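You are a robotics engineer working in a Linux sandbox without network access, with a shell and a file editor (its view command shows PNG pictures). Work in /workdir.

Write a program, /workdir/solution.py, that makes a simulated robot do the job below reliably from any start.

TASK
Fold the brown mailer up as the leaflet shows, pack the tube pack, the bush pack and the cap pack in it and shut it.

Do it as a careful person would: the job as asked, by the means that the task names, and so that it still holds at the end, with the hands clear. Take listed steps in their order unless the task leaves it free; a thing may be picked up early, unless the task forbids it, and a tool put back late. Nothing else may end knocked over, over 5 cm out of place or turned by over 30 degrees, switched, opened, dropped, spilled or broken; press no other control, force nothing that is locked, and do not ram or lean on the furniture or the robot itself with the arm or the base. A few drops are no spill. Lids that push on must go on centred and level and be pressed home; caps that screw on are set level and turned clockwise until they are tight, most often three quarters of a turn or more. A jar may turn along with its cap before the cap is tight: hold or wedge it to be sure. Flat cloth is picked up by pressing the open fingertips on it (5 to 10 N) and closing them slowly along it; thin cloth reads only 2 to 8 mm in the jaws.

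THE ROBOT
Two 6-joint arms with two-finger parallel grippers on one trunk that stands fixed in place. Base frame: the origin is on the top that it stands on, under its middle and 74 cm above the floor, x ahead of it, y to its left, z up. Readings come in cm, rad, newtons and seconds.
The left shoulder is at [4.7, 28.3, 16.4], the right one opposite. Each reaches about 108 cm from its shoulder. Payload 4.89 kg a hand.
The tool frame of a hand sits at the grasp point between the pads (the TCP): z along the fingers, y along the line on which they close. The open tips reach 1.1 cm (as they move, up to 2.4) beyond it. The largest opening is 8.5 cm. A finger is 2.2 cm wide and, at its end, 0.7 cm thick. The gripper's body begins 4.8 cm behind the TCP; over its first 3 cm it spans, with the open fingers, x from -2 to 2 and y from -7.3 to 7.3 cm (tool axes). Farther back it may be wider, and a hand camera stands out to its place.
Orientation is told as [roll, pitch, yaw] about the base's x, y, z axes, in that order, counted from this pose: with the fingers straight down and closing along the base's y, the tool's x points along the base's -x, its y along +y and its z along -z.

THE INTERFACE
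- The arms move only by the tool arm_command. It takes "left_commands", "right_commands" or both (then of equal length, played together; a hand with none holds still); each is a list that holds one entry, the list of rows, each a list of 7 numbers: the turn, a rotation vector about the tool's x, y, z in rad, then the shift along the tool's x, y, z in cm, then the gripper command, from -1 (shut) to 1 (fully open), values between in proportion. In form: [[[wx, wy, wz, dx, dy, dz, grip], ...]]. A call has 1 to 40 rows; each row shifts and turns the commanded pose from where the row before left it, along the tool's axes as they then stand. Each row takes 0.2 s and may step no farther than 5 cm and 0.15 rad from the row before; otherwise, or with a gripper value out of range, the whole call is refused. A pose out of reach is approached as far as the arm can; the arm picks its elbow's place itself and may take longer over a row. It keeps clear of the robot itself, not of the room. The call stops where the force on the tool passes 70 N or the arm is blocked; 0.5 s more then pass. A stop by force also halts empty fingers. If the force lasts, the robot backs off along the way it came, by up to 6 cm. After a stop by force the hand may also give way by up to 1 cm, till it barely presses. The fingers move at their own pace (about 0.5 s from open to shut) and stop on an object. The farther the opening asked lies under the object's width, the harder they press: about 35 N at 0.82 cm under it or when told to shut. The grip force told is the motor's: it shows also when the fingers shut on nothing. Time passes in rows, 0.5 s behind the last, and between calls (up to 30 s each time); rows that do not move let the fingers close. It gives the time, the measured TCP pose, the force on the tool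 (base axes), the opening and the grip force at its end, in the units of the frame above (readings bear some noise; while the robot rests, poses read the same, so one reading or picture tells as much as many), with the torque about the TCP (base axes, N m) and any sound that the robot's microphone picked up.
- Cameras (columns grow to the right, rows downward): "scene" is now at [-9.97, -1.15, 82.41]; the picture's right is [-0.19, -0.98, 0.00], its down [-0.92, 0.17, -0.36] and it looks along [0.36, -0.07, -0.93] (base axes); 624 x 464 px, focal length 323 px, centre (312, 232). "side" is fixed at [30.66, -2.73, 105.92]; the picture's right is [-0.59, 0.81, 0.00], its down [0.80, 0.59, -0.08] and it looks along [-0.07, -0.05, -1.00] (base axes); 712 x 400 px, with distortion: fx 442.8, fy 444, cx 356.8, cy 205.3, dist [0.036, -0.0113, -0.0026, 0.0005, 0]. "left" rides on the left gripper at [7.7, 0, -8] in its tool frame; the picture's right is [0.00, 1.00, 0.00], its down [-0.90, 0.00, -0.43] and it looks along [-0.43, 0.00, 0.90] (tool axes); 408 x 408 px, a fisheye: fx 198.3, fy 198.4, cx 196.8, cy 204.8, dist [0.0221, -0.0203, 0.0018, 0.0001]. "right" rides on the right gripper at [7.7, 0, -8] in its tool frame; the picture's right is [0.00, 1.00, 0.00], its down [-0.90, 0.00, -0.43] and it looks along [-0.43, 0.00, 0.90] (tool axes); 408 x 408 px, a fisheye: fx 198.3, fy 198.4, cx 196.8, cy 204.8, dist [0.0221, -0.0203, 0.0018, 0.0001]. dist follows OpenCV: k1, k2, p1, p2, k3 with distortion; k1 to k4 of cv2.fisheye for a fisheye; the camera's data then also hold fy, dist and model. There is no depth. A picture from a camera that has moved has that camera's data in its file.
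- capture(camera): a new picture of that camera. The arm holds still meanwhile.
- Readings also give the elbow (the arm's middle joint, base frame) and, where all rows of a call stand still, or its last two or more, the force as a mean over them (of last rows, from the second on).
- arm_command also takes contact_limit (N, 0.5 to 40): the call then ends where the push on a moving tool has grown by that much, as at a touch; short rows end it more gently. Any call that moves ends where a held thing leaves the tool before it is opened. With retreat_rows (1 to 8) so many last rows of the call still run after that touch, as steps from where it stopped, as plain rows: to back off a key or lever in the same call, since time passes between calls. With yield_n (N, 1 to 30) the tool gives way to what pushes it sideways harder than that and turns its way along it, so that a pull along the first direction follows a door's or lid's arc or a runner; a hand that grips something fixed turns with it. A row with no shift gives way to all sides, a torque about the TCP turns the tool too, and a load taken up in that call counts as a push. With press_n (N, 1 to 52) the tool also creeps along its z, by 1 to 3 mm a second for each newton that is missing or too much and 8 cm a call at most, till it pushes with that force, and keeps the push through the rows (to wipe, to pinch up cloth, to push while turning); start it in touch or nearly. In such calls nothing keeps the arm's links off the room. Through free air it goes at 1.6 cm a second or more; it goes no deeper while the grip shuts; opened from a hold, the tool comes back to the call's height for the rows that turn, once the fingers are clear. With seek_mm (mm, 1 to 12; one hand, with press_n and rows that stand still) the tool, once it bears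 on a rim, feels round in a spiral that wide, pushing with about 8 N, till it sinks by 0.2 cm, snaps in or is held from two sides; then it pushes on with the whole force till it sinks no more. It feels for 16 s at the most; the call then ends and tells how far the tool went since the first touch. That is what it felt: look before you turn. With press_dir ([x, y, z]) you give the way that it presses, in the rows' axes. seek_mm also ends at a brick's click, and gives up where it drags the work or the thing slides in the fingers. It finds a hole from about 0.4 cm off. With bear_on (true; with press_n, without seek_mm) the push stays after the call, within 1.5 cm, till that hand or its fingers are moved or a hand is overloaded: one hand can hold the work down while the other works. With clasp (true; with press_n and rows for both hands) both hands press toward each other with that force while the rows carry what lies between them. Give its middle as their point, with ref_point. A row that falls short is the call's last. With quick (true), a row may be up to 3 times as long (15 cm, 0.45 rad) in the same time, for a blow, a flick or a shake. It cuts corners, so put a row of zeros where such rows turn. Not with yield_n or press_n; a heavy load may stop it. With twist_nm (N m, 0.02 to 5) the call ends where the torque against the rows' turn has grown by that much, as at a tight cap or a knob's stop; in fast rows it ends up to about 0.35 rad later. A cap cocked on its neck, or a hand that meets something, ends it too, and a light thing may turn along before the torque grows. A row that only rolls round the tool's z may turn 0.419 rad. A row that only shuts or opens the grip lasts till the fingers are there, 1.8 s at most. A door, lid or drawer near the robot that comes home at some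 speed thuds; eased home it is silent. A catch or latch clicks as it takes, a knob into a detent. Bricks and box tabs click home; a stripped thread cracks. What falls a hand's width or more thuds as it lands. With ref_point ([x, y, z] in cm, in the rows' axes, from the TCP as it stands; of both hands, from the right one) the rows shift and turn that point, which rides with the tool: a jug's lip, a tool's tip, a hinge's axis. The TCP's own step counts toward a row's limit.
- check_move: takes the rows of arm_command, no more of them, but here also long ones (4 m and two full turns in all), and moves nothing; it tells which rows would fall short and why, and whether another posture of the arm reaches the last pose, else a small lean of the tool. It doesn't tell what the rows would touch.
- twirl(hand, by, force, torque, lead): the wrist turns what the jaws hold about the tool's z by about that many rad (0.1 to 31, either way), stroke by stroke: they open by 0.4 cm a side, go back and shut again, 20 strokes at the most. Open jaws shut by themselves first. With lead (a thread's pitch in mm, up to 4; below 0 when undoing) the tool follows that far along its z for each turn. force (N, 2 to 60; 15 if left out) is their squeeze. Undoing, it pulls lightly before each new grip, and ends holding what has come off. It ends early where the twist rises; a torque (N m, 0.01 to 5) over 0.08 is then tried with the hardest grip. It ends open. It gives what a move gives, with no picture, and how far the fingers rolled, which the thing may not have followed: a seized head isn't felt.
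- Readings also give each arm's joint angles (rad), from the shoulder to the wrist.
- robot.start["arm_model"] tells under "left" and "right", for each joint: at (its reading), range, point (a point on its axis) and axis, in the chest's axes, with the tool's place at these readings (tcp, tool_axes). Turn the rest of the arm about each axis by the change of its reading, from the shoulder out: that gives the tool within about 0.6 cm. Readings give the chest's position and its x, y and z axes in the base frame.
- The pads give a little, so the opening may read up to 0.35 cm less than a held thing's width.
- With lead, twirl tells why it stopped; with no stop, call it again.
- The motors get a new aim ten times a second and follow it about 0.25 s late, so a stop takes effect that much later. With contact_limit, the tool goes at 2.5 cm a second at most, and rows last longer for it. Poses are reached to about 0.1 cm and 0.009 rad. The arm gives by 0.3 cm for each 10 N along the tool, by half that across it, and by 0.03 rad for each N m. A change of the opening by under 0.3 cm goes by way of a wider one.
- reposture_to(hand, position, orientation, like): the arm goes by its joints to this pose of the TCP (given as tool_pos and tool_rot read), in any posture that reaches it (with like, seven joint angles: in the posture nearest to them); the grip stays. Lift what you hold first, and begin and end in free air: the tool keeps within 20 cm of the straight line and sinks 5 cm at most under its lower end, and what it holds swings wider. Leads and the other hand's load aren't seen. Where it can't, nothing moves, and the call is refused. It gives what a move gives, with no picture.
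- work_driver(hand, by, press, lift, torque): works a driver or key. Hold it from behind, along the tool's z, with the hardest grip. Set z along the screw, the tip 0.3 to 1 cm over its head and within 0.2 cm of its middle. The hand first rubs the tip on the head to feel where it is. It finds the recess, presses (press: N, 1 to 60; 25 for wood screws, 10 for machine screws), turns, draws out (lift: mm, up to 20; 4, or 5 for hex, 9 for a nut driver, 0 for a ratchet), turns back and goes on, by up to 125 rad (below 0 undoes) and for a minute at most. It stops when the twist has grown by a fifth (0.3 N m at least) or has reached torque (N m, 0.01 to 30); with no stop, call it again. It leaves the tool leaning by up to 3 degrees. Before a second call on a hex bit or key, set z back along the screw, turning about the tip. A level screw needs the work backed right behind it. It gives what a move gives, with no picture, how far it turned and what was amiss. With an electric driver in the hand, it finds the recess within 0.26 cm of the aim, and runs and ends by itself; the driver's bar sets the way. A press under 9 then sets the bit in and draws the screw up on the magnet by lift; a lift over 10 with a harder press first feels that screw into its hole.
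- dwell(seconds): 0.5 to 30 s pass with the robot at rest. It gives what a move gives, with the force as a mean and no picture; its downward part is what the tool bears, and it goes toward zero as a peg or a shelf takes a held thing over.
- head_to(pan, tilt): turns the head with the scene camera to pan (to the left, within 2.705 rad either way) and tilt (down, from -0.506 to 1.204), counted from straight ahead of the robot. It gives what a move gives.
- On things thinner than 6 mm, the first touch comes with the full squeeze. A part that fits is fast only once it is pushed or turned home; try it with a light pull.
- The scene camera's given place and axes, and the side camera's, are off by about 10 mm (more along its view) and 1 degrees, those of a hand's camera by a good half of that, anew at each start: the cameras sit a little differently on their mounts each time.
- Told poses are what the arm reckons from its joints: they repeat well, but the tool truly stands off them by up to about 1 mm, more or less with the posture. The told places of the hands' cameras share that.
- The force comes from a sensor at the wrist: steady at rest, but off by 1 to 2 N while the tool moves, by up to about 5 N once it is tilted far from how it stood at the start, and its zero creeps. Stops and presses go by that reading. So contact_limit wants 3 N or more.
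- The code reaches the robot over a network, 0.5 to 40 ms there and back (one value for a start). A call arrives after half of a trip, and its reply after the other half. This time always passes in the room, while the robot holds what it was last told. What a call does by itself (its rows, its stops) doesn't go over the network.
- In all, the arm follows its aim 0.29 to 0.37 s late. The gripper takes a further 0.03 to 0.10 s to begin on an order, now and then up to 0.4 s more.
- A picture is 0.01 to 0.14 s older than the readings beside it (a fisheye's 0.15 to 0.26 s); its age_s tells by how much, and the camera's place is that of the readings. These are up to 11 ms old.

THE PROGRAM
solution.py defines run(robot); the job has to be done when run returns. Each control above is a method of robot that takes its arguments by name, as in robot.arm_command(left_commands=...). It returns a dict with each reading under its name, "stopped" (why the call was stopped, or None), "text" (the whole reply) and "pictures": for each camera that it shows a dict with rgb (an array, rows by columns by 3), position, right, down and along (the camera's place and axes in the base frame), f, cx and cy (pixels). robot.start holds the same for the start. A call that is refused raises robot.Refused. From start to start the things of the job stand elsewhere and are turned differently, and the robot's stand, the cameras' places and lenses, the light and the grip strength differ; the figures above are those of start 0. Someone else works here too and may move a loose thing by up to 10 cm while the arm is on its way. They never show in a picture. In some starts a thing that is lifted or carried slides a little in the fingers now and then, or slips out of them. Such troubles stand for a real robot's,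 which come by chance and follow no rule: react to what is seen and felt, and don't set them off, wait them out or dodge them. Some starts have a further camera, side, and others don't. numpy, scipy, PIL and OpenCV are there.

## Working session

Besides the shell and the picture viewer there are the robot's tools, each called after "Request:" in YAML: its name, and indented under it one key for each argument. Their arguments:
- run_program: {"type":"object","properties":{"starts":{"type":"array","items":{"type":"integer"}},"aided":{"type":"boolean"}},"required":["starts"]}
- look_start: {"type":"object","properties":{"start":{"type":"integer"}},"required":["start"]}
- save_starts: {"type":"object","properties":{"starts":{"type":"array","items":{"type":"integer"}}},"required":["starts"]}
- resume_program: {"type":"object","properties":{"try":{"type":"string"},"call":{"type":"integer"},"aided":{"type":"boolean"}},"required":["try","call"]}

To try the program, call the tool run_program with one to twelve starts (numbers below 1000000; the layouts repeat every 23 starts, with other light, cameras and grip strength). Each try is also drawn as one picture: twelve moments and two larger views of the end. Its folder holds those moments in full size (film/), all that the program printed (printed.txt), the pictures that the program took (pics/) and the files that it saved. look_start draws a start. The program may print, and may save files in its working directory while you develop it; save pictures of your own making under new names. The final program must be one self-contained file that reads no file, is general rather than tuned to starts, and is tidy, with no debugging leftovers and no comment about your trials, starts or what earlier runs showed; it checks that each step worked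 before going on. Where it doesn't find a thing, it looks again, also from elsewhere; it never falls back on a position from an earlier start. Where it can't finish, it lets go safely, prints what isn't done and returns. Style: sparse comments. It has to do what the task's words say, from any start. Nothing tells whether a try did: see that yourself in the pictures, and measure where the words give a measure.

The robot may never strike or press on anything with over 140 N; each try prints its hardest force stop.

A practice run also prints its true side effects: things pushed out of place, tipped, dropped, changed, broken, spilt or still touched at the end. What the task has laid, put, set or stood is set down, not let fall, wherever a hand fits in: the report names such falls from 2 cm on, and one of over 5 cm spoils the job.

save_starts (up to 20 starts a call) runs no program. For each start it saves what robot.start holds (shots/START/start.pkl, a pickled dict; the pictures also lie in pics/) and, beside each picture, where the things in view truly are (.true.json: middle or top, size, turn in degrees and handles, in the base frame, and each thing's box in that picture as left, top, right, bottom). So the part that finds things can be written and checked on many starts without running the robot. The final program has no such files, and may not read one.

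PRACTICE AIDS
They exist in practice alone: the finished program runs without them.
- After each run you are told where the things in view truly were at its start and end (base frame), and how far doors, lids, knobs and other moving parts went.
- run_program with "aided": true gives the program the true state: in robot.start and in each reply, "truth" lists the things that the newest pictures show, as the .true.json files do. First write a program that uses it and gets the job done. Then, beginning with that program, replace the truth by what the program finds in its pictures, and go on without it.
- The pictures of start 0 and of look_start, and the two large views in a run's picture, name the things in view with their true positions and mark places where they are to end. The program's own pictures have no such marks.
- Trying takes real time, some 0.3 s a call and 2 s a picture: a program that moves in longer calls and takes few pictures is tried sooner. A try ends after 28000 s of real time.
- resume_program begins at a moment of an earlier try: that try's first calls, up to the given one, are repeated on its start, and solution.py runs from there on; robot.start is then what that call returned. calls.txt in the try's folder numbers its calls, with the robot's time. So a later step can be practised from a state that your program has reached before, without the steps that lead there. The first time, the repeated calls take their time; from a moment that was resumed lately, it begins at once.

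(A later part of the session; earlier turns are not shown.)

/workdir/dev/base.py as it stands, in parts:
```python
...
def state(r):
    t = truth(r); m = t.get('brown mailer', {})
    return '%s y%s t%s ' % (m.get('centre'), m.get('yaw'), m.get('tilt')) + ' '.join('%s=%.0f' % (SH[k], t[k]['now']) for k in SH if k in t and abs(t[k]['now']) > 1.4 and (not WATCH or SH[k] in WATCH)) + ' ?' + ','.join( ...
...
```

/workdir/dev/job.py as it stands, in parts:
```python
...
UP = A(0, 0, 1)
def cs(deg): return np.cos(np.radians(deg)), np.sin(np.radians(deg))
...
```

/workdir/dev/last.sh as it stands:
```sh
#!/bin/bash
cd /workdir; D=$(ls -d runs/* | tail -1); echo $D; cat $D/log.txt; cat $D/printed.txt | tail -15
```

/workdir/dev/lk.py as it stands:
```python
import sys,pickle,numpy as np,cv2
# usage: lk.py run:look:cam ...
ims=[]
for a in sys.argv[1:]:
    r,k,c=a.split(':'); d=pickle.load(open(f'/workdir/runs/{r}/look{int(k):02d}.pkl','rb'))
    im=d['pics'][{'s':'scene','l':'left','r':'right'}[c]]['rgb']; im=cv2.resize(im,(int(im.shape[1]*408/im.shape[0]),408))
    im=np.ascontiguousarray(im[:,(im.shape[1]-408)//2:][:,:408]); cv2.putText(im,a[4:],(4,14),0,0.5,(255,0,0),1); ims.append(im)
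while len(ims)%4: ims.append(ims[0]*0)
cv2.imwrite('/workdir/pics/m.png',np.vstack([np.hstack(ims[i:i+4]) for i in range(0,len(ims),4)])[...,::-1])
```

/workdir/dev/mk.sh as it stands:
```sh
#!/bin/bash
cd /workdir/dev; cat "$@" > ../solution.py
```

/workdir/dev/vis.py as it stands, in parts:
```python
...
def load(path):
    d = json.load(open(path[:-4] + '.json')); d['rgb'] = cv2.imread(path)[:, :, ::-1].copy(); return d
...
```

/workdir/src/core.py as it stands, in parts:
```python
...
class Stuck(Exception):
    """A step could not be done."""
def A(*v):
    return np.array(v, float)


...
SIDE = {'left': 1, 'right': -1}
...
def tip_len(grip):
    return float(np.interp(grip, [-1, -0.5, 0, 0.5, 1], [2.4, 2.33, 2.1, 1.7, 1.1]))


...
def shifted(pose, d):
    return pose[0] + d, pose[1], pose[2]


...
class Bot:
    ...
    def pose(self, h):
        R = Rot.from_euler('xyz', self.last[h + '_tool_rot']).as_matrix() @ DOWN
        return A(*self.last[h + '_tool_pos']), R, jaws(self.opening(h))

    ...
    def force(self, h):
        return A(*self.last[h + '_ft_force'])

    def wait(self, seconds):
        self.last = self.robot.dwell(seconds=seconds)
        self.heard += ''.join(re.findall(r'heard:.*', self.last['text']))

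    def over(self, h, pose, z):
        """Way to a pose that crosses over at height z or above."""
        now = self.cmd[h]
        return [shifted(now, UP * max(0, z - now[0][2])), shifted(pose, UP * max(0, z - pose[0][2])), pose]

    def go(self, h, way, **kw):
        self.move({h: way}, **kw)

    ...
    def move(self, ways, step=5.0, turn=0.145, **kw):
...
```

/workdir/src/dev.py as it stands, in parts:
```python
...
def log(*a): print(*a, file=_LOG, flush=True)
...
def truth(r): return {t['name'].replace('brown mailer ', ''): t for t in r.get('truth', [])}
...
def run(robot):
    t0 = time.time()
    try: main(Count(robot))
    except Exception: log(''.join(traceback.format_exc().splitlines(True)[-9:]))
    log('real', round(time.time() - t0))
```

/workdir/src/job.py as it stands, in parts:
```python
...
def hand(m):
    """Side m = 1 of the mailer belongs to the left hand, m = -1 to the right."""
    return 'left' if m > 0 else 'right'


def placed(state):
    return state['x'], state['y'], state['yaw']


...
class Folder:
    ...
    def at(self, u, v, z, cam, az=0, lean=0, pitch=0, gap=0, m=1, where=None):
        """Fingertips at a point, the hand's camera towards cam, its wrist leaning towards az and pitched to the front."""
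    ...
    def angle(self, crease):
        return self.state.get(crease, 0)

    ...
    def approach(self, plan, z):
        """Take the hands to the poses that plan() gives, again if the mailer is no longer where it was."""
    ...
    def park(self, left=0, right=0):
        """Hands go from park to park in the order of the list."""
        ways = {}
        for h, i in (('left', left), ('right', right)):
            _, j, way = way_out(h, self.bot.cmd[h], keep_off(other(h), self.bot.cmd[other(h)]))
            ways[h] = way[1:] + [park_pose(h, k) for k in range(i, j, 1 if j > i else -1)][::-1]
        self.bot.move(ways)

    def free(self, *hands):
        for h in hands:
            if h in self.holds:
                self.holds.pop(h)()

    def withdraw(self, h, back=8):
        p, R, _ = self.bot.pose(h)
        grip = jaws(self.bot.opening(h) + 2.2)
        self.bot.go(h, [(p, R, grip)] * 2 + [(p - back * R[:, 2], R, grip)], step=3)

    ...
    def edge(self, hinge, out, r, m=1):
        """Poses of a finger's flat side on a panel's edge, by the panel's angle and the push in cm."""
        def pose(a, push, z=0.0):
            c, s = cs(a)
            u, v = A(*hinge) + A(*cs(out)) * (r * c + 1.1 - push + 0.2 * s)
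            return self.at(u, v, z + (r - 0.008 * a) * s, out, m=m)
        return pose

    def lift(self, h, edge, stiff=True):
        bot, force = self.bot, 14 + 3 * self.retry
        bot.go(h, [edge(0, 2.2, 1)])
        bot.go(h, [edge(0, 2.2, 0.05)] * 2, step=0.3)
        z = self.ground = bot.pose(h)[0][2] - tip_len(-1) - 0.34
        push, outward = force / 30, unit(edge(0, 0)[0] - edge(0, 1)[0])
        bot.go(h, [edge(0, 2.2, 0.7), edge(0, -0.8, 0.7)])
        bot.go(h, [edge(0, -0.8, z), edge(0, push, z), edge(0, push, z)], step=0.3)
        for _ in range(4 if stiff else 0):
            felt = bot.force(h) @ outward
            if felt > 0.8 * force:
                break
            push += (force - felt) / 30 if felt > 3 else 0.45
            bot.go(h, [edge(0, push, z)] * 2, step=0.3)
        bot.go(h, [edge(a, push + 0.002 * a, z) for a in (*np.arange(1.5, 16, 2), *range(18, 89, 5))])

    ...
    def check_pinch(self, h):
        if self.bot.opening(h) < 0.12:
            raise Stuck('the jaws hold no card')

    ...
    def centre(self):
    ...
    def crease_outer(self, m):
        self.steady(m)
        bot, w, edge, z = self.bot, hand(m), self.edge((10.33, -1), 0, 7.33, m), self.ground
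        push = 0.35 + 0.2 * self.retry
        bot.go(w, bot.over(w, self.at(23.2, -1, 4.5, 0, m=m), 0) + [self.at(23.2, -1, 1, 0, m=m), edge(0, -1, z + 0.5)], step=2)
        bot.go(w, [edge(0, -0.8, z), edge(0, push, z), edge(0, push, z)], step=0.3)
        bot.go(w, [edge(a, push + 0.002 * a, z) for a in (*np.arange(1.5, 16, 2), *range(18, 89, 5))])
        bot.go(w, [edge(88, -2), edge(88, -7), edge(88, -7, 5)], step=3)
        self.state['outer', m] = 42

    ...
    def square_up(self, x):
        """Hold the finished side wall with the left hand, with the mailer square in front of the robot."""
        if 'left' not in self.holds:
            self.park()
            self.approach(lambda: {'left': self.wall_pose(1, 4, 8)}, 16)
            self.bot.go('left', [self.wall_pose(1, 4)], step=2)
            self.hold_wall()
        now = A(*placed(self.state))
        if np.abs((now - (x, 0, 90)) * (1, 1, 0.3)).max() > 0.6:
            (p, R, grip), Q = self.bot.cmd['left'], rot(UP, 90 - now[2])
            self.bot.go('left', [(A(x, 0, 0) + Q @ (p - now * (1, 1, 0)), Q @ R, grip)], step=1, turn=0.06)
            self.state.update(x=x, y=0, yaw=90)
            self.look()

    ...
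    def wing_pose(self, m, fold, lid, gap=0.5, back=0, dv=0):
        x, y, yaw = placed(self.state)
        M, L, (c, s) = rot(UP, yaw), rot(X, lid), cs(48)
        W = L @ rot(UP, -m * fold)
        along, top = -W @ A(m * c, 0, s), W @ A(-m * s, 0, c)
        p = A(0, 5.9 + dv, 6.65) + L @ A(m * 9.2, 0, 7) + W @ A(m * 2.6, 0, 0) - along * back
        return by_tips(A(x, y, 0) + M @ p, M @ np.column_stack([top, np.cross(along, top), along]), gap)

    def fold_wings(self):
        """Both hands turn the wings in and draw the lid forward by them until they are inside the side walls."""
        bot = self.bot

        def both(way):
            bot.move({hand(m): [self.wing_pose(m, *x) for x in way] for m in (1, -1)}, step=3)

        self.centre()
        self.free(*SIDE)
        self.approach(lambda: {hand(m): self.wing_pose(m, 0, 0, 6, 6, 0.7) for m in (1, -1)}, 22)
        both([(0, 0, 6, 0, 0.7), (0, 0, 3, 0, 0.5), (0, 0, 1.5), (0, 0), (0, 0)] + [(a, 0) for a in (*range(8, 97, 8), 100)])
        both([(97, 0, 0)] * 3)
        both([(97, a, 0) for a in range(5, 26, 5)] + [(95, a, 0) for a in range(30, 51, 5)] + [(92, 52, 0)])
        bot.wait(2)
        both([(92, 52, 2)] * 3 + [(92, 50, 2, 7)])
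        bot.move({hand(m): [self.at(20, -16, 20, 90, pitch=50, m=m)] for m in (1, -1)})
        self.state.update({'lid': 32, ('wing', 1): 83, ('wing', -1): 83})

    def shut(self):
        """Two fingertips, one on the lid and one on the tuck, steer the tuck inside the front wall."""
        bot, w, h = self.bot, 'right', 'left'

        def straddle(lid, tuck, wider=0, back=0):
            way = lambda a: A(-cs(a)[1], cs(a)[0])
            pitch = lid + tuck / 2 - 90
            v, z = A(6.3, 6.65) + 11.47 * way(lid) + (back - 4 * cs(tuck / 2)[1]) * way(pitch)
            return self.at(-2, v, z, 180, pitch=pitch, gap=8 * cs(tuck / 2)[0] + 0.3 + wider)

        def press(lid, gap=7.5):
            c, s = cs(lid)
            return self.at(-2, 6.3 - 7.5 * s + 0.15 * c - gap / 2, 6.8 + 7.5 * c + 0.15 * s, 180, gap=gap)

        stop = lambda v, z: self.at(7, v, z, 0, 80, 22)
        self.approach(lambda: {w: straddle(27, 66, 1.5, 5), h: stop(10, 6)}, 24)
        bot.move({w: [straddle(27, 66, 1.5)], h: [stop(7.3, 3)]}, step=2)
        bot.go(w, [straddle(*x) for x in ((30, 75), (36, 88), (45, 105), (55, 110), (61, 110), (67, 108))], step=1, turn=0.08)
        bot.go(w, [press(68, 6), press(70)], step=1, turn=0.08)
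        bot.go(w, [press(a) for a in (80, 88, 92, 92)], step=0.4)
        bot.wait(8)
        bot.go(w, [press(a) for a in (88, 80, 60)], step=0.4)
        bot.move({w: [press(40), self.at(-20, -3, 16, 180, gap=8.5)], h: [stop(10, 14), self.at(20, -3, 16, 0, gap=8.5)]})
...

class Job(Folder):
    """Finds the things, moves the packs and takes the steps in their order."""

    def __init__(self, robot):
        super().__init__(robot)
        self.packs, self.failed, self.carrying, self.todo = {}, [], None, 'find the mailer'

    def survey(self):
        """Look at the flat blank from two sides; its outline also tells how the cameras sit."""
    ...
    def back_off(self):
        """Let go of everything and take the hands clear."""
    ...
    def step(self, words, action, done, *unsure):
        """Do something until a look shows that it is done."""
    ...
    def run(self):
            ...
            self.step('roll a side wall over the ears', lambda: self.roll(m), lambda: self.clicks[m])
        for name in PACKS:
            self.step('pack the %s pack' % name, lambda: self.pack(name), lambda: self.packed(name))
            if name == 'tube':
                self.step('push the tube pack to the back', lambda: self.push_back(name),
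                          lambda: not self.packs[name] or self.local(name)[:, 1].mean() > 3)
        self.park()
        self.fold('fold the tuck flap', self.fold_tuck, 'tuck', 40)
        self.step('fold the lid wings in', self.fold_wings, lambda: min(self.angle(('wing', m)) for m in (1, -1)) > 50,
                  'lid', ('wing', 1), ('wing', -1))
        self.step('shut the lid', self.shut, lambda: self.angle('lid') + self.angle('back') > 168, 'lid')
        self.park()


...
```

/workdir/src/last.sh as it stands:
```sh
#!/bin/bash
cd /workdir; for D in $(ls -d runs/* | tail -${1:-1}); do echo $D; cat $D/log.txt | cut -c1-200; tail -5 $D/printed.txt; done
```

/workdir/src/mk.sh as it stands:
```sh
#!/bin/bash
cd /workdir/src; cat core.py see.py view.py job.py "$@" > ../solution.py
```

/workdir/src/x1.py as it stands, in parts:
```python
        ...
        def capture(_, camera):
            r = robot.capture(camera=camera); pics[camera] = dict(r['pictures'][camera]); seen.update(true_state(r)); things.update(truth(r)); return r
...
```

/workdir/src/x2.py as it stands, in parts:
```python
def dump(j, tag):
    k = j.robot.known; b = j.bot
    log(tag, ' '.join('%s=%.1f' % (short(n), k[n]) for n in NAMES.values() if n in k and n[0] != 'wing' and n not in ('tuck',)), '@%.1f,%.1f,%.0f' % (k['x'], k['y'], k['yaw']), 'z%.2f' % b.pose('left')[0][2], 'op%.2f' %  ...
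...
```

```bash
cd /workdir/src; cat > x5.py <<'EOF'
def restore(robot, path):
    global JOB
    d = pickle.load(open(path, 'rb')); robot.things = truth(robot.start); robot.seen = {}; JOB = j = Job(robot)
    j.state, j.packs, j.clicks, j.ground, j.bot.cmd = d['state'], d['packs'], d['clicks'], d['ground'], d['cmd']
    j.eyes.mounts, j.eyes.greys = d['mounts'], d['greys']; j.survey = lambda: None
    for h in d['holds']: j.holds[h] = (lambda h=h: j.withdraw(h))
    j.out_of_way = lambda name: True
    return j
def main(robot):
    j = restore(robot, AT)
    try: j.run(); log('DONE t=%.0f' % j.bot.last['clock'])
    except Stuck: log('FAILED', j.todo); j.back_off()
EOF
cat > /tmp/h.py <<'EOF'
def main(robot):
    j = restore(robot, '/workdir/runs/046_start4/at134.pkl'); bot = j.bot; h = 'left'; edge = j.edge((16.83, -1.5), 0, 6.87, 1)
    bot.go(h, bot.over(h, edge(0, 2.2, 6), 11))
    bot.go(h, [edge(0, 2.2, 1)])
    bot.go(h, [edge(0, 2.2, 0.05)] * 2, step=0.3)
    z = bot.pose(h)[0][2] - tip_len(-1) - 0.34; log('z', z, j.state)
    bot.go(h, [edge(0, 2.2, 0.7), edge(0, -0.8, 0.7)])
    for p in (-0.8, -0.5, -0.3, -0.1, 0.1, 0.3, 0.47, 0.6):
        bot.go(h, [edge(0, p, z)] * 2, step=0.3); log(p, np.round(bot.force(h), 1), np.round(bot.pose(h)[0], 2))
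    pickle.dump(robot.capture(camera='left')['pictures']['left']['rgb'], open('l.pkl', 'wb'))
EOF
./mk.sh dev.py x1.py x5.py /tmp/h.py; grep -i "hardest\|force" ../runs/046_start4/printed.txt | head -5
```

```text
(no output)
```

Request:
resume_program:
  try: "046_start4"
  call: 134
  aided: true

```text
start 4: the program ran to its end; ended at 228 s after 5 calls; force stops 1, the hardest at 70 N; side effects: mailer left side is still touched; mailer left inner is still touched; mailer left front ear is still touched; picture: runs/049_start4/film.png
truly, at the start (base frame, cm): brown mailer middle [18.3, -5.5, 0.2], turned 80.0 degrees; tube pack middle [23.2, -55.7, 0.9], turned -28.0 degrees; brown mailer inside top [17.9, -5.4, 0.3], turned 80.0 degrees; bush pack middle [23.4, 31.7, 0.9], turned 175.0 degrees; cap pack middle [28.5, 23.3, 0.9], turned 167.0 degrees; brown mailer right front ear middle [29.3, 5.5, 0.2], turned to -0.0 degrees (shut 90.0, open 0.0); brown mailer right inner wall middle [21.7, 15.0, 0.2], turned to 0.0 degrees (shut 90.0, open 0.0); brown mailer right wall top middle [21.1, 11.5, 0.2], turned to 0.0 degrees (shut 90.0, open 0.0); brown mailer right outer wall middle [20.6, 7.9, 0.2], turned to -0.0 degrees (shut 90.0, open 0.0); brown mailer front wall middle [27.3, -7.0, 0.2], turned to 0.0 degrees (shut 90.0, open 0.0)
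truly, at the end (base frame, cm): brown mailer middle [30.0, 0.1, 0.2], turned 92.0 degrees; tube pack middle [23.2, -55.7, 0.9], turned -28.0 degrees; brown mailer inside top [29.6, 0.1, 0.3], turned 92.0 degrees; bush pack middle [23.4, 31.7, 0.9], turned 175.0 degrees; cap pack middle [31.8, 34.8, 0.9], turned 90.0 degrees; brown mailer left wall top middle [30.5, -17.1, 0.2], turned to -0.2 degrees (shut 90.0, open 0.0); brown mailer left outer wall middle [30.4, -13.5, 0.2], turned to 0.0 degrees (shut 90.0, open 0.0); brown mailer left inner wall middle [30.6, -20.6, 0.2], turned to 0.3 degrees (shut 90.0, open 0.0); brown mailer right inner wall middle [29.3, 20.8, 0.2], turned to 0.1 degrees (shut 90.0, open 0.0); brown mailer left front ear middle [33.5, -10.1, 3.2], turned to 84.5 degrees (shut 90.0, open 0.0); brown mailer left back ear middle [25.1, -10.8, 4.1], turned to 74.5 degrees (shut 90.0, open 0.0); brown mailer right wall top middle [29.4, 17.2, 0.2], turned to -0.1 degrees (shut 90.0, open 0.0); brown mailer right outer wall middle [29.5, 13.7, 0.2], turned to 0.0 degrees (shut 90.0, open 0.0); brown mailer left lid wing middle [18.4, -11.9, 10.9], turned to 0.8 degrees (shut 90.0, open 0.0); brown mailer right front ear middle [32.9, 10.4, 3.2], turned to 85.5 degrees (shut 90.0, open 0.0); brown mailer right back ear middle [24.4, 10.5, 4.1], turned to 75.8 degrees (shut 90.0, open 0.0)
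truly, parts that move: brown mailer right front ear turns from 90 (shut) to 0 (open) degrees: -0 at the start, -26 to 147.9 on the way, 85.5 at the end; brown mailer right inner wall turns from 90 (shut) to 0 (open) degrees: 0 at the start, 0 to 0.4 on the way, 0.1 at the end; brown mailer right wall top turns from 90 (shut) to 0 (open) degrees: 0 at the start, -0.3 to 0 on the way, -0.1 at the end; brown mailer right outer wall turns from 90 (shut) to 0 (open) degrees: -0 at the start, -2.3 to 0.2 on the way, 0 at the end; brown mailer front wall turns from 90 (shut) to 0 (open) degrees: 0 at the start, -19 to 147.5 on the way, 91.4 at the end; brown mailer left front ear turns from 90 (shut) to 0 (open) degrees: -0 at the start, -26 to 148.2 on the way, 84.5 at the end; brown mailer left outer wall turns from 90 (shut) to 0 (open) degrees: -0 at the start, -0 to 0.5 on the way, 0 at the end; brown mailer left wall top turns from 90 (shut) to 0 (open) degrees: 0 at the start, -0.2 to 0.1 on the way, -0.2 at the end
```

```bash
cd /workdir; src/last.sh 1
```

```text
runs/049_start4
#1 main+2 l @30.0,0.1,92 FE+=86 BE+=76 FE-=86 BE-=74   
#2 main+3 l   
#3 main+4 l F-2,1,9   
z -0.059999999999999776 {'x': np.float64(29.76548567205403), 'y': np.float64(0.10094477085243245), 'yaw': np.float64(91.70143199335091), ('front ear', 1): np.float64(90.52361777593111), ('back ear', 1
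#4 main+6 l   
   STOP stopped in row 4 (left hand): the force on the tool passed its limit at 70 N (the readings
   STUCK a hand was blocked
#5 main+8 l   
  File "solution.py", line 238, in move
    self.play(path, **kw)
    ~~~~~~~~~^^^^^^^^^^^^
  File "solution.py", line 1481, in _devplay
    try: _play(s, path, **kw)
         ~~~~~^^^^^^^^^^^^^^^
  File "solution.py", line 262, in play
    raise Stuck('a hand was blocked')
<run_path>.Stuck: a hand was blocked

real 14
```

```bash
cd /workdir/src; cat > /tmp/h.py <<'EOF'
def main(robot):
    j = restore(robot, '/workdir/runs/046_start4/at134.pkl'); bot = j.bot; h = 'left'; edge = j.edge((16.83, -1.5), 0, 6.87, 1)
    bot.go(h, bot.over(h, edge(0, 2.2, 6), 11))
    bot.go(h, [edge(0, 2.2, 1)])
    bot.go(h, [edge(0, 2.2, 0.05)] * 2, step=0.3)
    z = bot.pose(h)[0][2] - tip_len(-1) - 0.34; log('z', z, bot.force(h))
    bot.go(h, [edge(0, 2.2, 0.7), edge(0, -0.8, 0.7)])
    for dz in (0.3, 0.2, 0.12, 0.08, 0.04, 0, -0.04, -0.1):
        try: bot.go(h, [edge(0, -0.8, z + dz)] * 2, step=0.3); log(dz, np.round(bot.force(h), 1), np.round(bot.pose(h)[0], 2))
        except Stuck: log(dz, bot.last['text'][:900]); break
    bot.go(h, [edge(0, -0.8, 3)]); robot.capture(camera='left')
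EOF
./mk.sh dev.py x1.py x5.py /tmp/h.py
```

```text
(no output)
```

Request:
resume_program:
  try: "046_start4"
  call: 134
  aided: true

```text
start 4: the program ran to its end; ended at 237 s after 14 calls; force stops 0; side effects: mailer left side is still touched; mailer left inner is still touched; mailer left front ear is still touched; picture: runs/050_start4/film.png
truly, at the start (base frame, cm): brown mailer middle [18.3, -5.5, 0.2], turned 80.0 degrees; tube pack middle [23.2, -55.7, 0.9], turned -28.0 degrees; brown mailer inside top [17.9, -5.4, 0.3], turned 80.0 degrees; bush pack middle [23.4, 31.7, 0.9], turned 175.0 degrees; cap pack middle [28.5, 23.3, 0.9], turned 167.0 degrees; brown mailer right front ear middle [29.3, 5.5, 0.2], turned to -0.0 degrees (shut 90.0, open 0.0); brown mailer right inner wall middle [21.7, 15.0, 0.2], turned to 0.0 degrees (shut 90.0, open 0.0); brown mailer right wall top middle [21.1, 11.5, 0.2], turned to 0.0 degrees (shut 90.0, open 0.0); brown mailer right outer wall middle [20.6, 7.9, 0.2], turned to -0.0 degrees (shut 90.0, open 0.0); brown mailer front wall middle [27.3, -7.0, 0.2], turned to 0.0 degrees (shut 90.0, open 0.0)
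truly, at the end (base frame, cm): brown mailer middle [30.0, 0.1, 0.2], turned 92.0 degrees; tube pack middle [23.2, -55.7, 0.9], turned -28.0 degrees; brown mailer inside top [29.6, 0.1, 0.3], turned 92.0 degrees; bush pack middle [23.4, 31.7, 0.9], turned 175.0 degrees; cap pack middle [31.8, 34.8, 0.9], turned 90.0 degrees; brown mailer left wall top middle [30.5, -17.1, 0.1], turned to -0.2 degrees (shut 90.0, open 0.0); brown mailer left outer wall middle [30.4, -13.5, 0.2], turned to -0.0 degrees (shut 90.0, open 0.0); brown mailer left inner wall middle [30.6, -20.6, 0.1], turned to 0.3 degrees (shut 90.0, open 0.0); brown mailer right inner wall middle [29.4, 20.8, 0.2], turned to 0.1 degrees (shut 90.0, open 0.0); brown mailer left front ear middle [33.5, -10.0, 3.2], turned to 85.6 degrees (shut 90.0, open 0.0); brown mailer left back ear middle [25.1, -10.8, 4.1], turned to 74.5 degrees (shut 90.0, open 0.0); brown mailer right wall top middle [29.5, 17.3, 0.2], turned to -0.1 degrees (shut 90.0, open 0.0); brown mailer right outer wall middle [29.6, 13.7, 0.2], turned to 0.0 degrees (shut 90.0, open 0.0); brown mailer left lid wing middle [18.4, -11.9, 10.9], turned to 0.8 degrees (shut 90.0, open 0.0); brown mailer right front ear middle [32.9, 10.4, 3.2], turned to 85.5 degrees (shut 90.0, open 0.0); brown mailer right back ear middle [24.4, 10.5, 4.1], turned to 75.8 degrees (shut 90.0, open 0.0)
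truly, parts that move: brown mailer right front ear turns from 90 (shut) to 0 (open) degrees: -0 at the start, -0 to 85.6 on the way, 85.5 at the end; brown mailer right inner wall turns from 90 (shut) to 0 (open) degrees: 0 at the start, 0 to 0.1 on the way, 0.1 at the end; brown mailer right wall top turns from 90 (shut) to 0 (open) degrees: 0 at the start, -0.1 to 0 on the way, -0.1 at the end; brown mailer right outer wall turns from 90 (shut) to 0 (open) degrees: -0 at the start, -0 to -0 on the way, 0 at the end; brown mailer front wall turns from 90 (shut) to 0 (open) degrees: 0 at the start, 0 to 0 on the way, 0 at the end; brown mailer left wall top turns from 90 (shut) to 0 (open) degrees: -0.2 at the start, -0.2 to -0.2 on the way, -0.2 at the end; brown mailer left outer wall turns from 90 (shut) to 0 (open) degrees: -0 at the start, -0 to -0 on the way, -0 at the end; brown mailer left inner wall turns from 90 (shut) to 0 (open) degrees: 0.3 at the start, 0.3 to 0.3 on the way, 0.3 at the end
```

```bash
cd /workdir; cat $(ls -d runs/* | tail -1)/log.txt | grep -v "^#" | cut -c1-900; ls $(ls -d runs/* | tail -1)/pics | tail -3
```

```text
z -0.07 [-2.   0.7  9.4]
0.3 [ 0.  -0.3  0.3] [30.43 25.67  2.58]
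0.2 [ 0.  -0.3  0.1] [30.44 25.68  2.49]
0.12 [-0.1  0.2  1. ] [30.42 25.67  2.4 ]
0.08 [-1.   0.5  3.3] [30.42 25.67  2.4 ]
0.04 [-0.7  0.2  3.1] [30.42 25.67  2.4 ]
0 [-1.9  0.7  6.7] [30.42 25.67  2.4 ]
-0.04 [-2.2  0.7  6.2] [30.42 25.67  2.4 ]
-0.1 [-2.4  0.6  9.5] [30.42 25.67  2.39]
real 31
164_right.png
179_left.json
179_left.png
```

```bash
cd /workdir/src; python3 - <<'EOF'
def rep(s,a,b,n=1):
    assert s.count(a)>=1,a
    return s.replace(a,b)
s=open('job.py').read()
s=rep(s,"bot.go(h, [edge(0, -0.8, z), edge(0, push, z), edge(0, push, z)], step=0.3)","bot.go(h, land(edge(0, -0.8, z)) + [edge(0, push, z)] * 2, step=0.3)")
s=rep(s,"bot.go(w, [edge(0, -0.8, z), edge(0, push, z), edge(0, push, z)], step=0.3)","bot.go(w, land(edge(0, -0.8, z)) + [edge(0, push, z)] * 2, step=0.3)")
s=rep(s,"def placed(state):",'''def land(pose):
    """The last of the way down to the hard table top, slowly."""
    return [shifted(pose, d * UP) for d in (0.3, 0.22, 0.15, 0.1, 0.05, 0)]


def placed(state):''')
open('job.py','w').write(s)
EOF
echo "AT='/workdir/runs/046_start4/at176.pkl'" > /tmp/h.py; ./mk.sh dev.py x1.py x5.py /tmp/h.py
```

```text
(no output)
```

Request:
resume_program:
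  try: "046_start4"
  call: 176
  aided: true

```text
start 4: the program ran to its end; ended at 651 s after 217 calls; force stops 2, the hardest at 73 N; side effects: mailer on the floor; picture: runs/051_start4/film.png
truly, at the start (base frame, cm): brown mailer middle [18.3, -5.5, 0.2], turned 80.0 degrees; tube pack middle [23.2, -55.7, 0.9], turned -28.0 degrees; brown mailer inside top [17.9, -5.4, 0.3], turned 80.0 degrees; bush pack middle [23.4, 31.7, 0.9], turned 175.0 degrees; cap pack middle [28.5, 23.3, 0.9], turned 167.0 degrees; brown mailer right front ear middle [29.3, 5.5, 0.2], turned to -0.0 degrees (shut 90.0, open 0.0); brown mailer right inner wall middle [21.7, 15.0, 0.2], turned to 0.0 degrees (shut 90.0, open 0.0); brown mailer right wall top middle [21.1, 11.5, 0.2], turned to 0.0 degrees (shut 90.0, open 0.0); brown mailer right outer wall middle [20.6, 7.9, 0.2], turned to -0.0 degrees (shut 90.0, open 0.0); brown mailer front wall middle [27.3, -7.0, 0.2], turned to 0.0 degrees (shut 90.0, open 0.0)
truly, at the end (base frame, cm): brown mailer middle [59.2, -1.1, -67.0], turned 92.0 degrees; tube pack middle [48.2, 0.5, -72.8], turned 88.0 degrees; bush pack middle [41.9, 5.6, -72.0], turned 115.0 degrees; cap pack middle [43.9, -4.2, -72.6], turned 97.0 degrees
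truly, parts that move: brown mailer right front ear turns from 90 (shut) to 0 (open) degrees: -0 at the start, -0 to 90.2 on the way, 89.5 at the end; brown mailer right inner wall turns from 90 (shut) to 0 (open) degrees: 0 at the start, 0 to 144.3 on the way, 85.5 at the end; brown mailer right wall top turns from 90 (shut) to 0 (open) degrees: 0 at the start, -0.1 to 94.9 on the way, 93.8 at the end; brown mailer right outer wall turns from 90 (shut) to 0 (open) degrees: -0 at the start, -0.1 to 90.4 on the way, 89.6 at the end; brown mailer front wall turns from 90 (shut) to 0 (open) degrees: 0 at the start, 0 to 86 on the way, 85.3 at the end; brown mailer left wall top turns from 90 (shut) to 0 (open) degrees: -0.2 at the start, -0.4 to 96.5 on the way, 93.8 at the end; brown mailer left outer wall turns from 90 (shut) to 0 (open) degrees: -0 at the start, -0 to 90.4 on the way, 89.6 at the end; brown mailer left inner wall turns from 90 (shut) to 0 (open) degrees: 0.3 at the start, 0 to 143.7 on the way, 85.5 at the end
```

```bash
cd /workdir; src/last.sh 1 | grep -v -E "^#[0-9]+ [a-z_]+\+[0-9]+( [lr]( op[0-9.]+)?)+ *$"
```

```text
runs/051_start4
== roll a side wall over the ears try 0 #0 t=285
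#1 withdraw+3 r @30.9,-0.2,92 FE+=86 BE+=76 O+=42 I+=74 FE-=86 BE-=75   
#2 hold_lid+11 r FR=86 BA=61   
#6 look 0 q0.88 err -0.20,-0.00,-0.4   
#7 hold_lid+14 r op0.27 BA=83 LI=3 TU=4 O+=38   
#11 look 1 q0.88 err -0.29,0.04,0.5   
#13 roll+18 l @30.6,-0.5,91 FE+=89 BE+=89 O+=89 T+=6 I+=126   
#15 roll+21 l e0.1,-0.1,0.4 F1,-2,6 op0.91 @30.9,-0.5,92 BA=86 T+=57 I+=122   
#16 seat+2 l e0.2,-0.1,0.9 F-0,0,24 op0.91 T+=72 I+=108   
#17 seat+4 l e0.3,-0.2,1.3 F-4,1,42 op0.95 T+=89 I+=91  heard: click, click 
#18 seat+5 l e-0.1,0.2,-0.3 F1,5,-5 op0.95 @30.5,-0.2,91 LI=6 TU=1   
#19 seat+2 l e0.1,-0.1,0.7 F-4,-0,23 @30.3,-0.5,92   
#20 seat+4 l e0.2,-0.1,1.3 F-8,1,42 T+=94 I+=86   
#24 leave+2 r LI=1   
#28 look 2 q0.94 err -0.22,-0.09,0.7   
== crease an inner wall try 0 #28 t=336
#31 lift+3 r F-3,-1,9   
#33 lift+7 r e-0.0,-0.3,0.0 F-0,-8,4 @30.3,-0.2,92   
#34 lift+13 r e-0.0,-0.4,0.0 F-0,-12,5   
#35 lift+14 r O-=6 T-=11 I-=84   
#36 crease_inner+10 r O-=2 I-=144   
#37 crease_inner+11 r T-=1 I-=74   
#41 look 3 q0.94 err -0.28,-0.11,-0.0  ?I-=75 
== raise a side wall try 0 #41 t=358
#42 crease_outer+4 r I-=83   
#43 crease_outer+5 r F-1,-6,4 I-=92   
#44 crease_outer+6 r F-0,-3,0 FE-=90 BE-=90 O-=90 I-=74   
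#49 look 4 q0.94 err -0.19,-0.09,0.8  ?O-=44 
== roll a side wall over the ears try 0 #49 t=371
#50 square_up+10 l op0.95 @29.9,0.1,90   
#54 look 5 q0.94 err -0.26,-0.06,0.3   
#55 roll+17 r O-=42   
#56 roll+18 r O-=88 T-=6 I-=124   
#58 roll+21 r e0.1,0.0,0.3 F4,1,7 op0.95 T-=57   
#59 seat+2 r e0.1,0.0,0.9 F-2,-3,30 op0.95 T-=73 I-=107   
#60 seat+4 r e0.2,0.0,1.2 F-2,-4,39 op0.99 T-=85 I-=95  heard: click, click 
#62 seat+2 r e0.1,0.1,0.7 F-2,-0,20 T+=91 I+=89   
#63 seat+4 r e0.2,0.1,1.4 F-6,-2,41 T-=93 I-=87   
#70 look 6 q0.96 err -0.30,-0.15,0.1   
== pack the tube pack try 0 #70 t=410
   plan tube 23,-56,152 right c180 t-15 a0 goal[29.8, -0.1, 270.1] r0 [3, 0] gate[25.0, -57.0] 0.8s
#72 park+6 l e-0.3,-0.1,0.2 r   
#78 look 7 q0.89 err -0.27,-0.11,0.6   
   find tube 7 23.1,-55.6,152 err -0.08,0.09,-0.5 z0.9
   STOP stopped in row 15 (right hand): the force on the tool changed by as much as was asked; the
#89 inspect+3 r LI=-2   
#93 look 8 q0.91 err -0.21,-0.15,-0.4   
   find tube 8 29.7,0.3,90 err -0.06,0.05,0.0 z1.2
== push the tube pack to the back try 0 #93 t=459
#96 push_back+10 r @29.6,0.1,90   
#102 look 9 q0.92 err -0.21,-0.13,-0.4   
   find tube 9 25.6,0.5,88 err -0.01,0.12,-1.5 z1.2
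== pack the bush pack try 0 #102 t=474
   plan bush 23,32,-5 left c0 t-15 a0 goal[30.5, 4.3, -90.4] r0 [0, 0] gate[26.0, 32.0] 0.4s
#109 look 10 q0.81 err -0.06,-0.12,-0.1   
   find bush 10 23.2,32.0,-4 err -0.20,0.27,0.5 z0.9
   STOP stopped in row 15 (left hand): the force on the tool changed by as much as was asked; the 
#124 look 11 q0.88 err -0.13,0.01,0.2   
   find tube 11 25.4,0.4,90 err -0.28,-0.04,0.0 z1.2
   find bush 11 30.2,4.2,92 err -0.18,0.16,1.5 z1.2
== pack the cap pack try 0 #124 t=515
   plan cap 32,35,90 left c0 t15 a0 goal[30.8, -4.2, 90.2] r0 [0, 0] gate[32.0, 32.0] 0.3s
#131 look 12 q0.81 err -0.18,0.03,0.5   
   find cap 12 31.6,34.7,90 err -0.17,-0.09,0.0 z0.9
   STOP stopped in row 15 (left hand): the force on the tool changed by as much as was asked; the 
#139 set_down+3 l op4.10 @29.9,0.1,90   
#146 look 13 q0.80 err -0.12,-0.01,-0.3   
   find tube 13 25.6,0.3,90 err -0.22,0.04,0.0 z1.2
   find bush 13 30.2,4.1,92 err -0.17,0.14,0.5 z1.2
   find cap 13 30.6,-4.4,90 err -0.27,-0.21,0.0 z1.2
== fold the tuck flap try 0 #147 t=553
#153 look 14 q0.83 err -0.14,-0.03,-0.2   
#158 fold_tuck+10 r F6,0,13 op0.68 LI=4 TU=106   
#160 fold_tuck+12 r TU=59   
#164 look 15 q0.87 err -0.26,-0.08,-0.2  ?TU=61 
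== fold the lid wings in try 0 #164 t=579
#165 withdraw+3 l T+=89   
#170 look 16 q0.78 err -0.22,-0.02,-0.6   
#171 fold_wings+10 l op0.30 r op0.30 W+=99 W-=100   
#172 fold_wings+11 l op0.30 r op0.30 W+=96   
#173 fold_wings+12 l F2,1,2 op0.30 r F5,0,5 op0.30 W+=92 W-=92   
#175 fold_wings+14 l r F4,-1,2 @32.1,0.2,90 W+=79 W-=74   
#180 look 17 q0.84 err -0.19,-0.01,0.2 FE- 80/90 ?LI=24 ?W+=82 ?W-=76 
== shut the lid try 0 #180 t=607
#181 shut+15 r l LI=26   
#185 look 18 q0.94 err -0.16,-0.03,-0.2   
#186 shut+16 r l TU=68   
#187 shut+17 r e0.4,0.0,1.8 F3,-3,50 op5.28 @34.8,0.3,91 LI=30 TU=127 T-=96 I-=84   
#188 shut+18 r e-0.0,0.1,1.4 F1,-1,36 op7.79 @36.3,0.4,90 BA=91 LI=22 TU=89 W-=53   
   STOP stopped in row 7 (right hand): the force on the tool passed its limit at 73 N (the reading
   STUCK a hand was blocked
#189 shut+19 r F-1,3,7 op7.64 @36.8,0.5,90   
#190 withdraw+3 r @37.4,0.5,90 LI=19 TU=50 T+=95 I+=86 W+=51 T-=94   
#192 park+6 l r @59.2,-1.1,92  heard: thud, thud, thud, thud 
#196 look 19 q-0.84 err -57.20,2.30,-62.0  ?LI=105 
   STUCK the mailer is not seen as expected
#201 look 20 q-0.84 err -57.20,2.30,-62.0  ?LI=105 
   STUCK the mailer is not seen as expected
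#206 look 21 q-0.84 err -57.20,2.30,-62.0  ?LI=105 
   STUCK the mailer is not seen as expected
#211 look 22 q-0.84 err -57.20,2.30,-62.0  ?LI=105 
   STUCK the mailer is not seen as expected
#216 look 23 q-0.84 err -57.20,2.30,-62.0  ?LI=105 
   STUCK the mailer is not seen as expected
   STUCK the mailer is not seen as expected
FAILED shut the lid
real 625
```

```bash
cd /workdir; sed -n '/== fold the tuck flap try 0/,$p' runs/046_start4/log.txt | cut -c1-140; python3 dev/lk.py 051_start4:17:s 051_start4:17:l 051_start4:17:r 051_start4:18:r 046_start4:53:s 046_start4:53:l 046_start4:53:r 046_start4:52:r
```

```text
== fold the tuck flap try 0 #387 t=613
#388 square_up+3 l   
#392 look 49 q0.64 err -0.16,0.02,0.3 TU 0/12 I+ 90/104  
#393 square_up+4 l   
#394 hold_wall+1 l op0.95   
#395 square_up+8 l op0.95 @30.4,0.0,90   
#399 look 50 q0.58 err -0.14,-0.13,0.2 I+ 90/105  
#400 fold_tuck+9 r   
#401 fold_tuck+10 r F6,0,4 op0.30 TU=111   
#403 fold_tuck+12 r TU=62   
#407 look 51 q0.65 err -0.22,-0.08,0.1 I+ 90/105 ?TU=62 
== fold the lid wings in try 0 #407 t=641
#408 free+3 l T+=74   
#409 fold_wings+9 l r   
#413 look 52 q0.65 err -0.19,0.05,-0.1 I+ 90/106  
#414 fold_wings+10 l F1,1,3 op0.30 r F2,-4,3 op0.30 @31.0,0.1,91 LI=5 W+=100 W-=100   
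#415 fold_wings+11 l op0.27 r F1,-2,5 op0.27 W+=97 W-=96   
#416 fold_wings+12 l op0.27 r F5,0,10 op0.30 W+=92 W-=91   
#418 fold_wings+14 l r F4,-0,2 W+=84 W-=82   
#419 fold_wings+15 l r   
#423 look 53 q0.69 err -0.16,-0.04,0.3 I+ 90/106 W- 105/82 ?LI=28 ?W+=84 ?W-=105 
== shut the lid try 0 #423 t=670
#424 shut+15 r l LI=31   
#428 look 54 q0.94 err -0.11,-0.06,-0.2 I+ 90/106 W- 105/82  
#429 shut+16 r l   
#430 shut+17 r F2,0,4 @30.3,0.2,88 LI=72 TU=101 W+=88 W-=88   
#431 shut+18 r e-0.2,0.0,0.2 F-4,-0,5 TU=92   
#432 shut+19 r F0,-2,4 LI=94 TU=84   
#434 shut+21 r   
#435 shut+22 r l   
#439 look 55 q0.90 err -0.28,-0.18,-0.5 I+ 90/106 ?LI=97 
#440 park+6 l r   
DONE t=709
real 1353
```

View /workdir/pics/m.png

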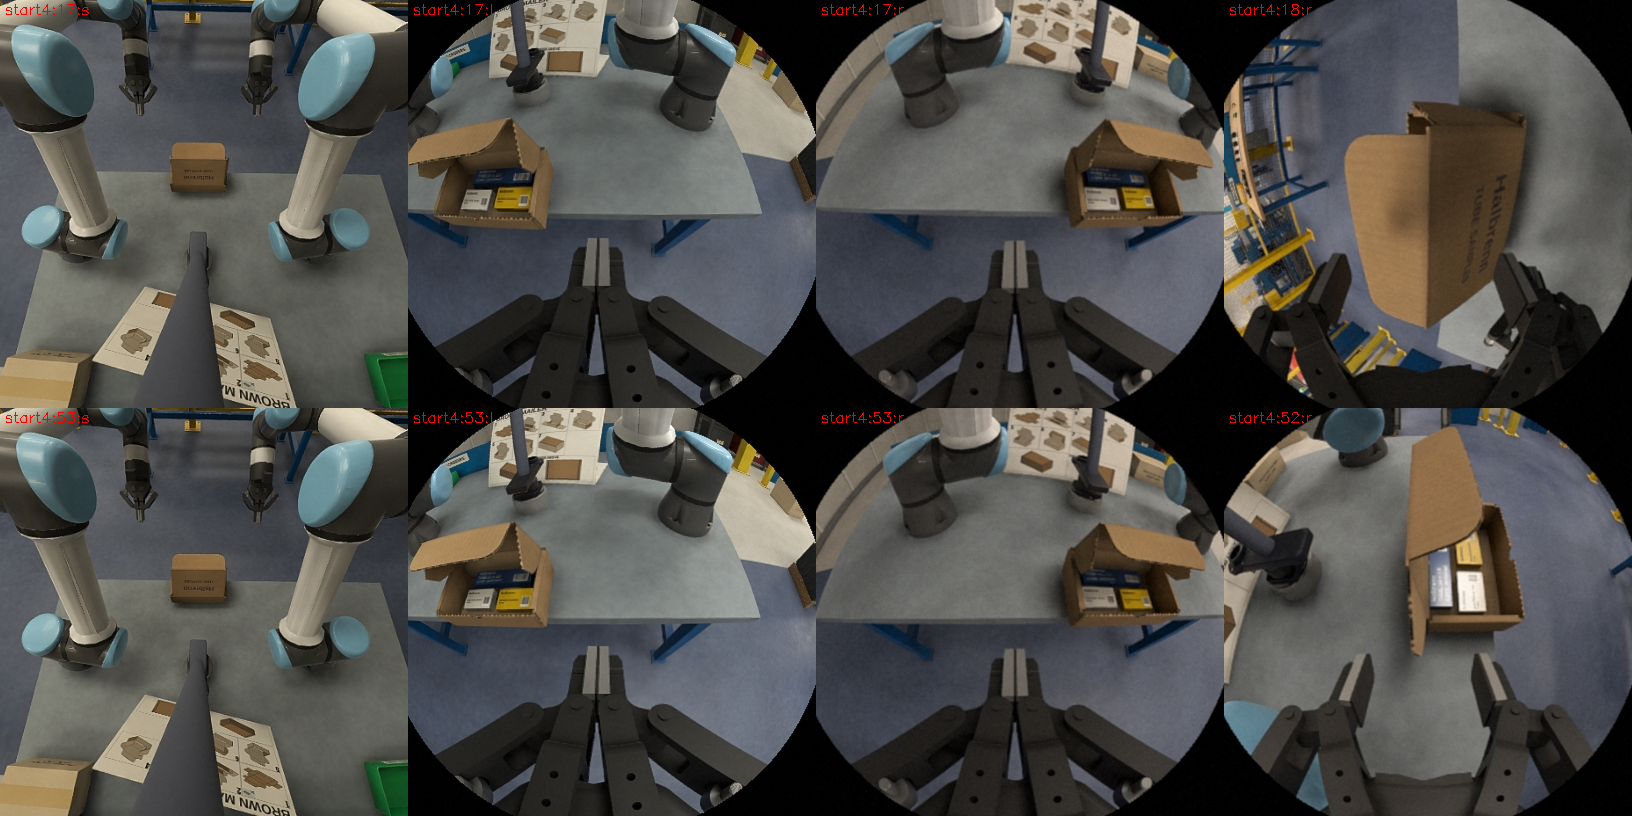

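```bash
cd /workdir/src; python3 - <<'EOF'
def rep(s,a,b,n=1):
    assert s.count(a)>=1,a
    return s.replace(a,b)
s=open('job.py').read()
a=s.index("    def fold_wings(self):"); b=s.index("class Job(Folder)")
s=s[:a]+'''    def fold_wings(self):
        """Both hands turn the wings in and draw the lid forward until they are inside the walls; the left holds on."""
        bot, lid = self.bot, max(0, self.angle('lid'))

        def pose(m, fold, *more):
            return self.wing_pose(m, max(fold, np.clip(self.angle(('wing', m)), 0, 80)), *more)

        def both(way):
            bot.move({hand(m): [pose(m, *x) for x in way] for m in (1, -1)}, step=3)

        def leave(m):
            bot.go(hand(m), [pose(m, 92, 54, 2.4)] * 3 + [pose(m, 92, 52, 2.4, 7)], step=3)
            bot.go(hand(m), [self.at(20, -14, 20, 90, pitch=40, m=m)])

        self.centre()
        self.free(*SIDE)
        self.approach(lambda: {hand(m): pose(m, 0, lid, 6, 6, 0.7) for m in (1, -1)}, 22)
        both([(0, lid, 6, 0, 0.7), (0, lid, 3, 0, 0.5), (0, lid, 1.5), (0, lid), (0, lid)]
             + [(a, 0) for a in (*range(0, 97, 8), 100)] + [(97, 0, 0)] * 3)
        for h in SIDE:
            self.check_pinch(h)
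        both([(97, a, 0) for a in range(5, 26, 5)] + [(95, a, 0) for a in range(30, 51, 5)] + [(92, 54, 0)])
        self.holds['left'] = lambda: leave(1)
        self.state.update({'lid': 52, ('wing', 1): 89, ('wing', -1): 89})
        leave(-1)

    def shut(self):
        """Two fingertips, one on the lid and one on the tuck, steer the tuck inside the front wall."""
        bot, w, h = self.bot, 'right', 'left'

        def straddle(lid, tuck, wider=0, back=0):
            way = lambda a: A(-cs(a)[1], cs(a)[0])
            pitch = lid + tuck / 2 - 90
            v, z = A(6.3, 6.65) + 11.47 * way(lid) + (back - 4 * cs(tuck / 2)[1]) * way(pitch)
            return self.at(-2, v, z, 180, pitch=pitch, gap=8 * cs(tuck / 2)[0] + 0.3 + wider)

        def press(lid, gap=7.5):
            c, s = cs(lid)
            return self.at(-2, 6.3 - 7.5 * s + 0.15 * c - gap / 2, 6.8 + 7.5 * c + 0.15 * s, 180, gap=gap)

        def gently(way, limit, step=1):
            bot.go(w, way, step=step, turn=0.08, contact_limit=limit)
            if bot.last['stopped']:
                raise Stuck('the lid is jammed')

        if self.angle('lid') < 36:
            self.fold_wings()
        stop, lid = lambda v, z: self.at(7, v, z, 0, 80, 22), min(self.angle('lid'), 52)
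        self.approach(lambda: {w: straddle(lid, 66, 1.5, 5)}, 24)
        gently([straddle(lid - 2, 66, 1.5), straddle(lid, 72)], 15)
        self.free(h)
        bot.go(h, bot.over(h, stop(10, 6), 22) + [stop(8, 4), stop(7.3, 3)], step=4)
        gently([straddle(*x) for x in ((lid, 90), (53, 105), (56, 110), (61, 110), (67, 108))] + [press(68, 6), press(70)], 15)
        gently([press(a) for a in (80, 88, 92, 92)], 25, 0.4)
        self.state.update(lid=94, tuck=85)
        bot.wait(8)
        bot.go(w, [press(a) for a in (88, 80, 60)], step=0.4)
        bot.move({w: [press(40), self.at(-20, -3, 16, 180, gap=8.5)], h: [stop(10, 14), self.at(20, -3, 16, 0, gap=8.5)]})


'''+s[b:]
a=s.index("        self.step('fold the lid wings in'"); b=s.index("        self.park()\n\n\ndef run")
s=s[:a]+'''        self.step('fold the wings in and shut the lid', self.shut, lambda: self.angle('lid') + self.angle('back') > 168,
                  'lid', ('wing', 1), ('wing', -1))
'''+s[b:]
open('job.py','w').write(s)
EOF
./mk.sh dev.py x1.py; python3 fake.py 4 v | sed -n '/== fold the tuck/,$p' | cut -c1-150; head -3 ../runs/051_start4/calls.txt; tail -2 ../runs/051_start4/calls.txt; ls ../runs/051_start4/at*
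```

```text
== fold the tuck flap try 0 #166 t=409
#167 park+6 l r  heard: click, click 
#168 square_up+4 l  heard: click, click 
#169 square_up+5 l  heard: click, click 
#170 hold_wall+1 l op0.90  heard: click, click 
#171 square_up+10 l op0.90  heard: click, click 
#172 fold_tuck+9 r  heard: click, click 
#173 fold_tuck+10 r op0.90  heard: click, click 
#175 fold_tuck+12 r  heard: click, click 
== fold the wings in and shut the lid try 0 #175 t=428
#176 withdraw+3 l  heard: click, click 
#177 fold_wings+16 l r  heard: click, click 
#178 fold_wings+17 l r  heard: click, click 
#179 fold_wings+21 l r  heard: click, click 
#180 leave+1 r  heard: click, click 
#181 leave+2 r  heard: click, click 
#182 shut+22 r  heard: click, click 
#183 gently+1 r  heard: click, click 
#184 leave+1 l  heard: click, click 
#185 leave+2 l  heard: click, click 
#186 shut+25 l  heard: click, click 
#187 gently+1 r  heard: click, click 
#188 gently+1 r  heard: click, click 
#190 shut+30 r  heard: click, click 
#191 shut+31 r l  heard: click, click 
#192 park+6 l r  heard: click, click 
DONE t=484
real 4
time 484
1 1.3 s head_to
2 5.0 s arm_command
3 6.0 s dwell
392 648.8 s capture
393 651.4 s arm_command
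../runs/051_start4/at000.pkl
../runs/051_start4/at028.pkl
../runs/051_start4/at041.pkl
../runs/051_start4/at049.pkl
../runs/051_start4/at070.pkl
../runs/051_start4/at093.pkl
../runs/051_start4/at102.pkl
../runs/051_start4/at124.pkl
../runs/051_start4/at147.pkl
../runs/051_start4/at164.pkl
../runs/051_start4/at180.pkl
```

```bash
cd /workdir/src; sed -i "s/    j.out_of_way = lambda name: True/    j.out_of_way = lambda name: True; robot.n = N0/" x5.py; echo "AT='/workdir/runs/051_start4/at164.pkl'; N0=340" > /tmp/h.py; ./mk.sh dev.py x1.py x5.py /tmp/h.py
cat > brief.sh <<'EOF'
#!/bin/bash
cd /workdir; src/last.sh ${1:-1} | grep -v -E "^#[0-9]+ [a-z_]+\+[0-9]+( [lr]( op[0-9.]+)?)+ *$"
EOF
chmod +x brief.sh
```

```text
(no output)
```

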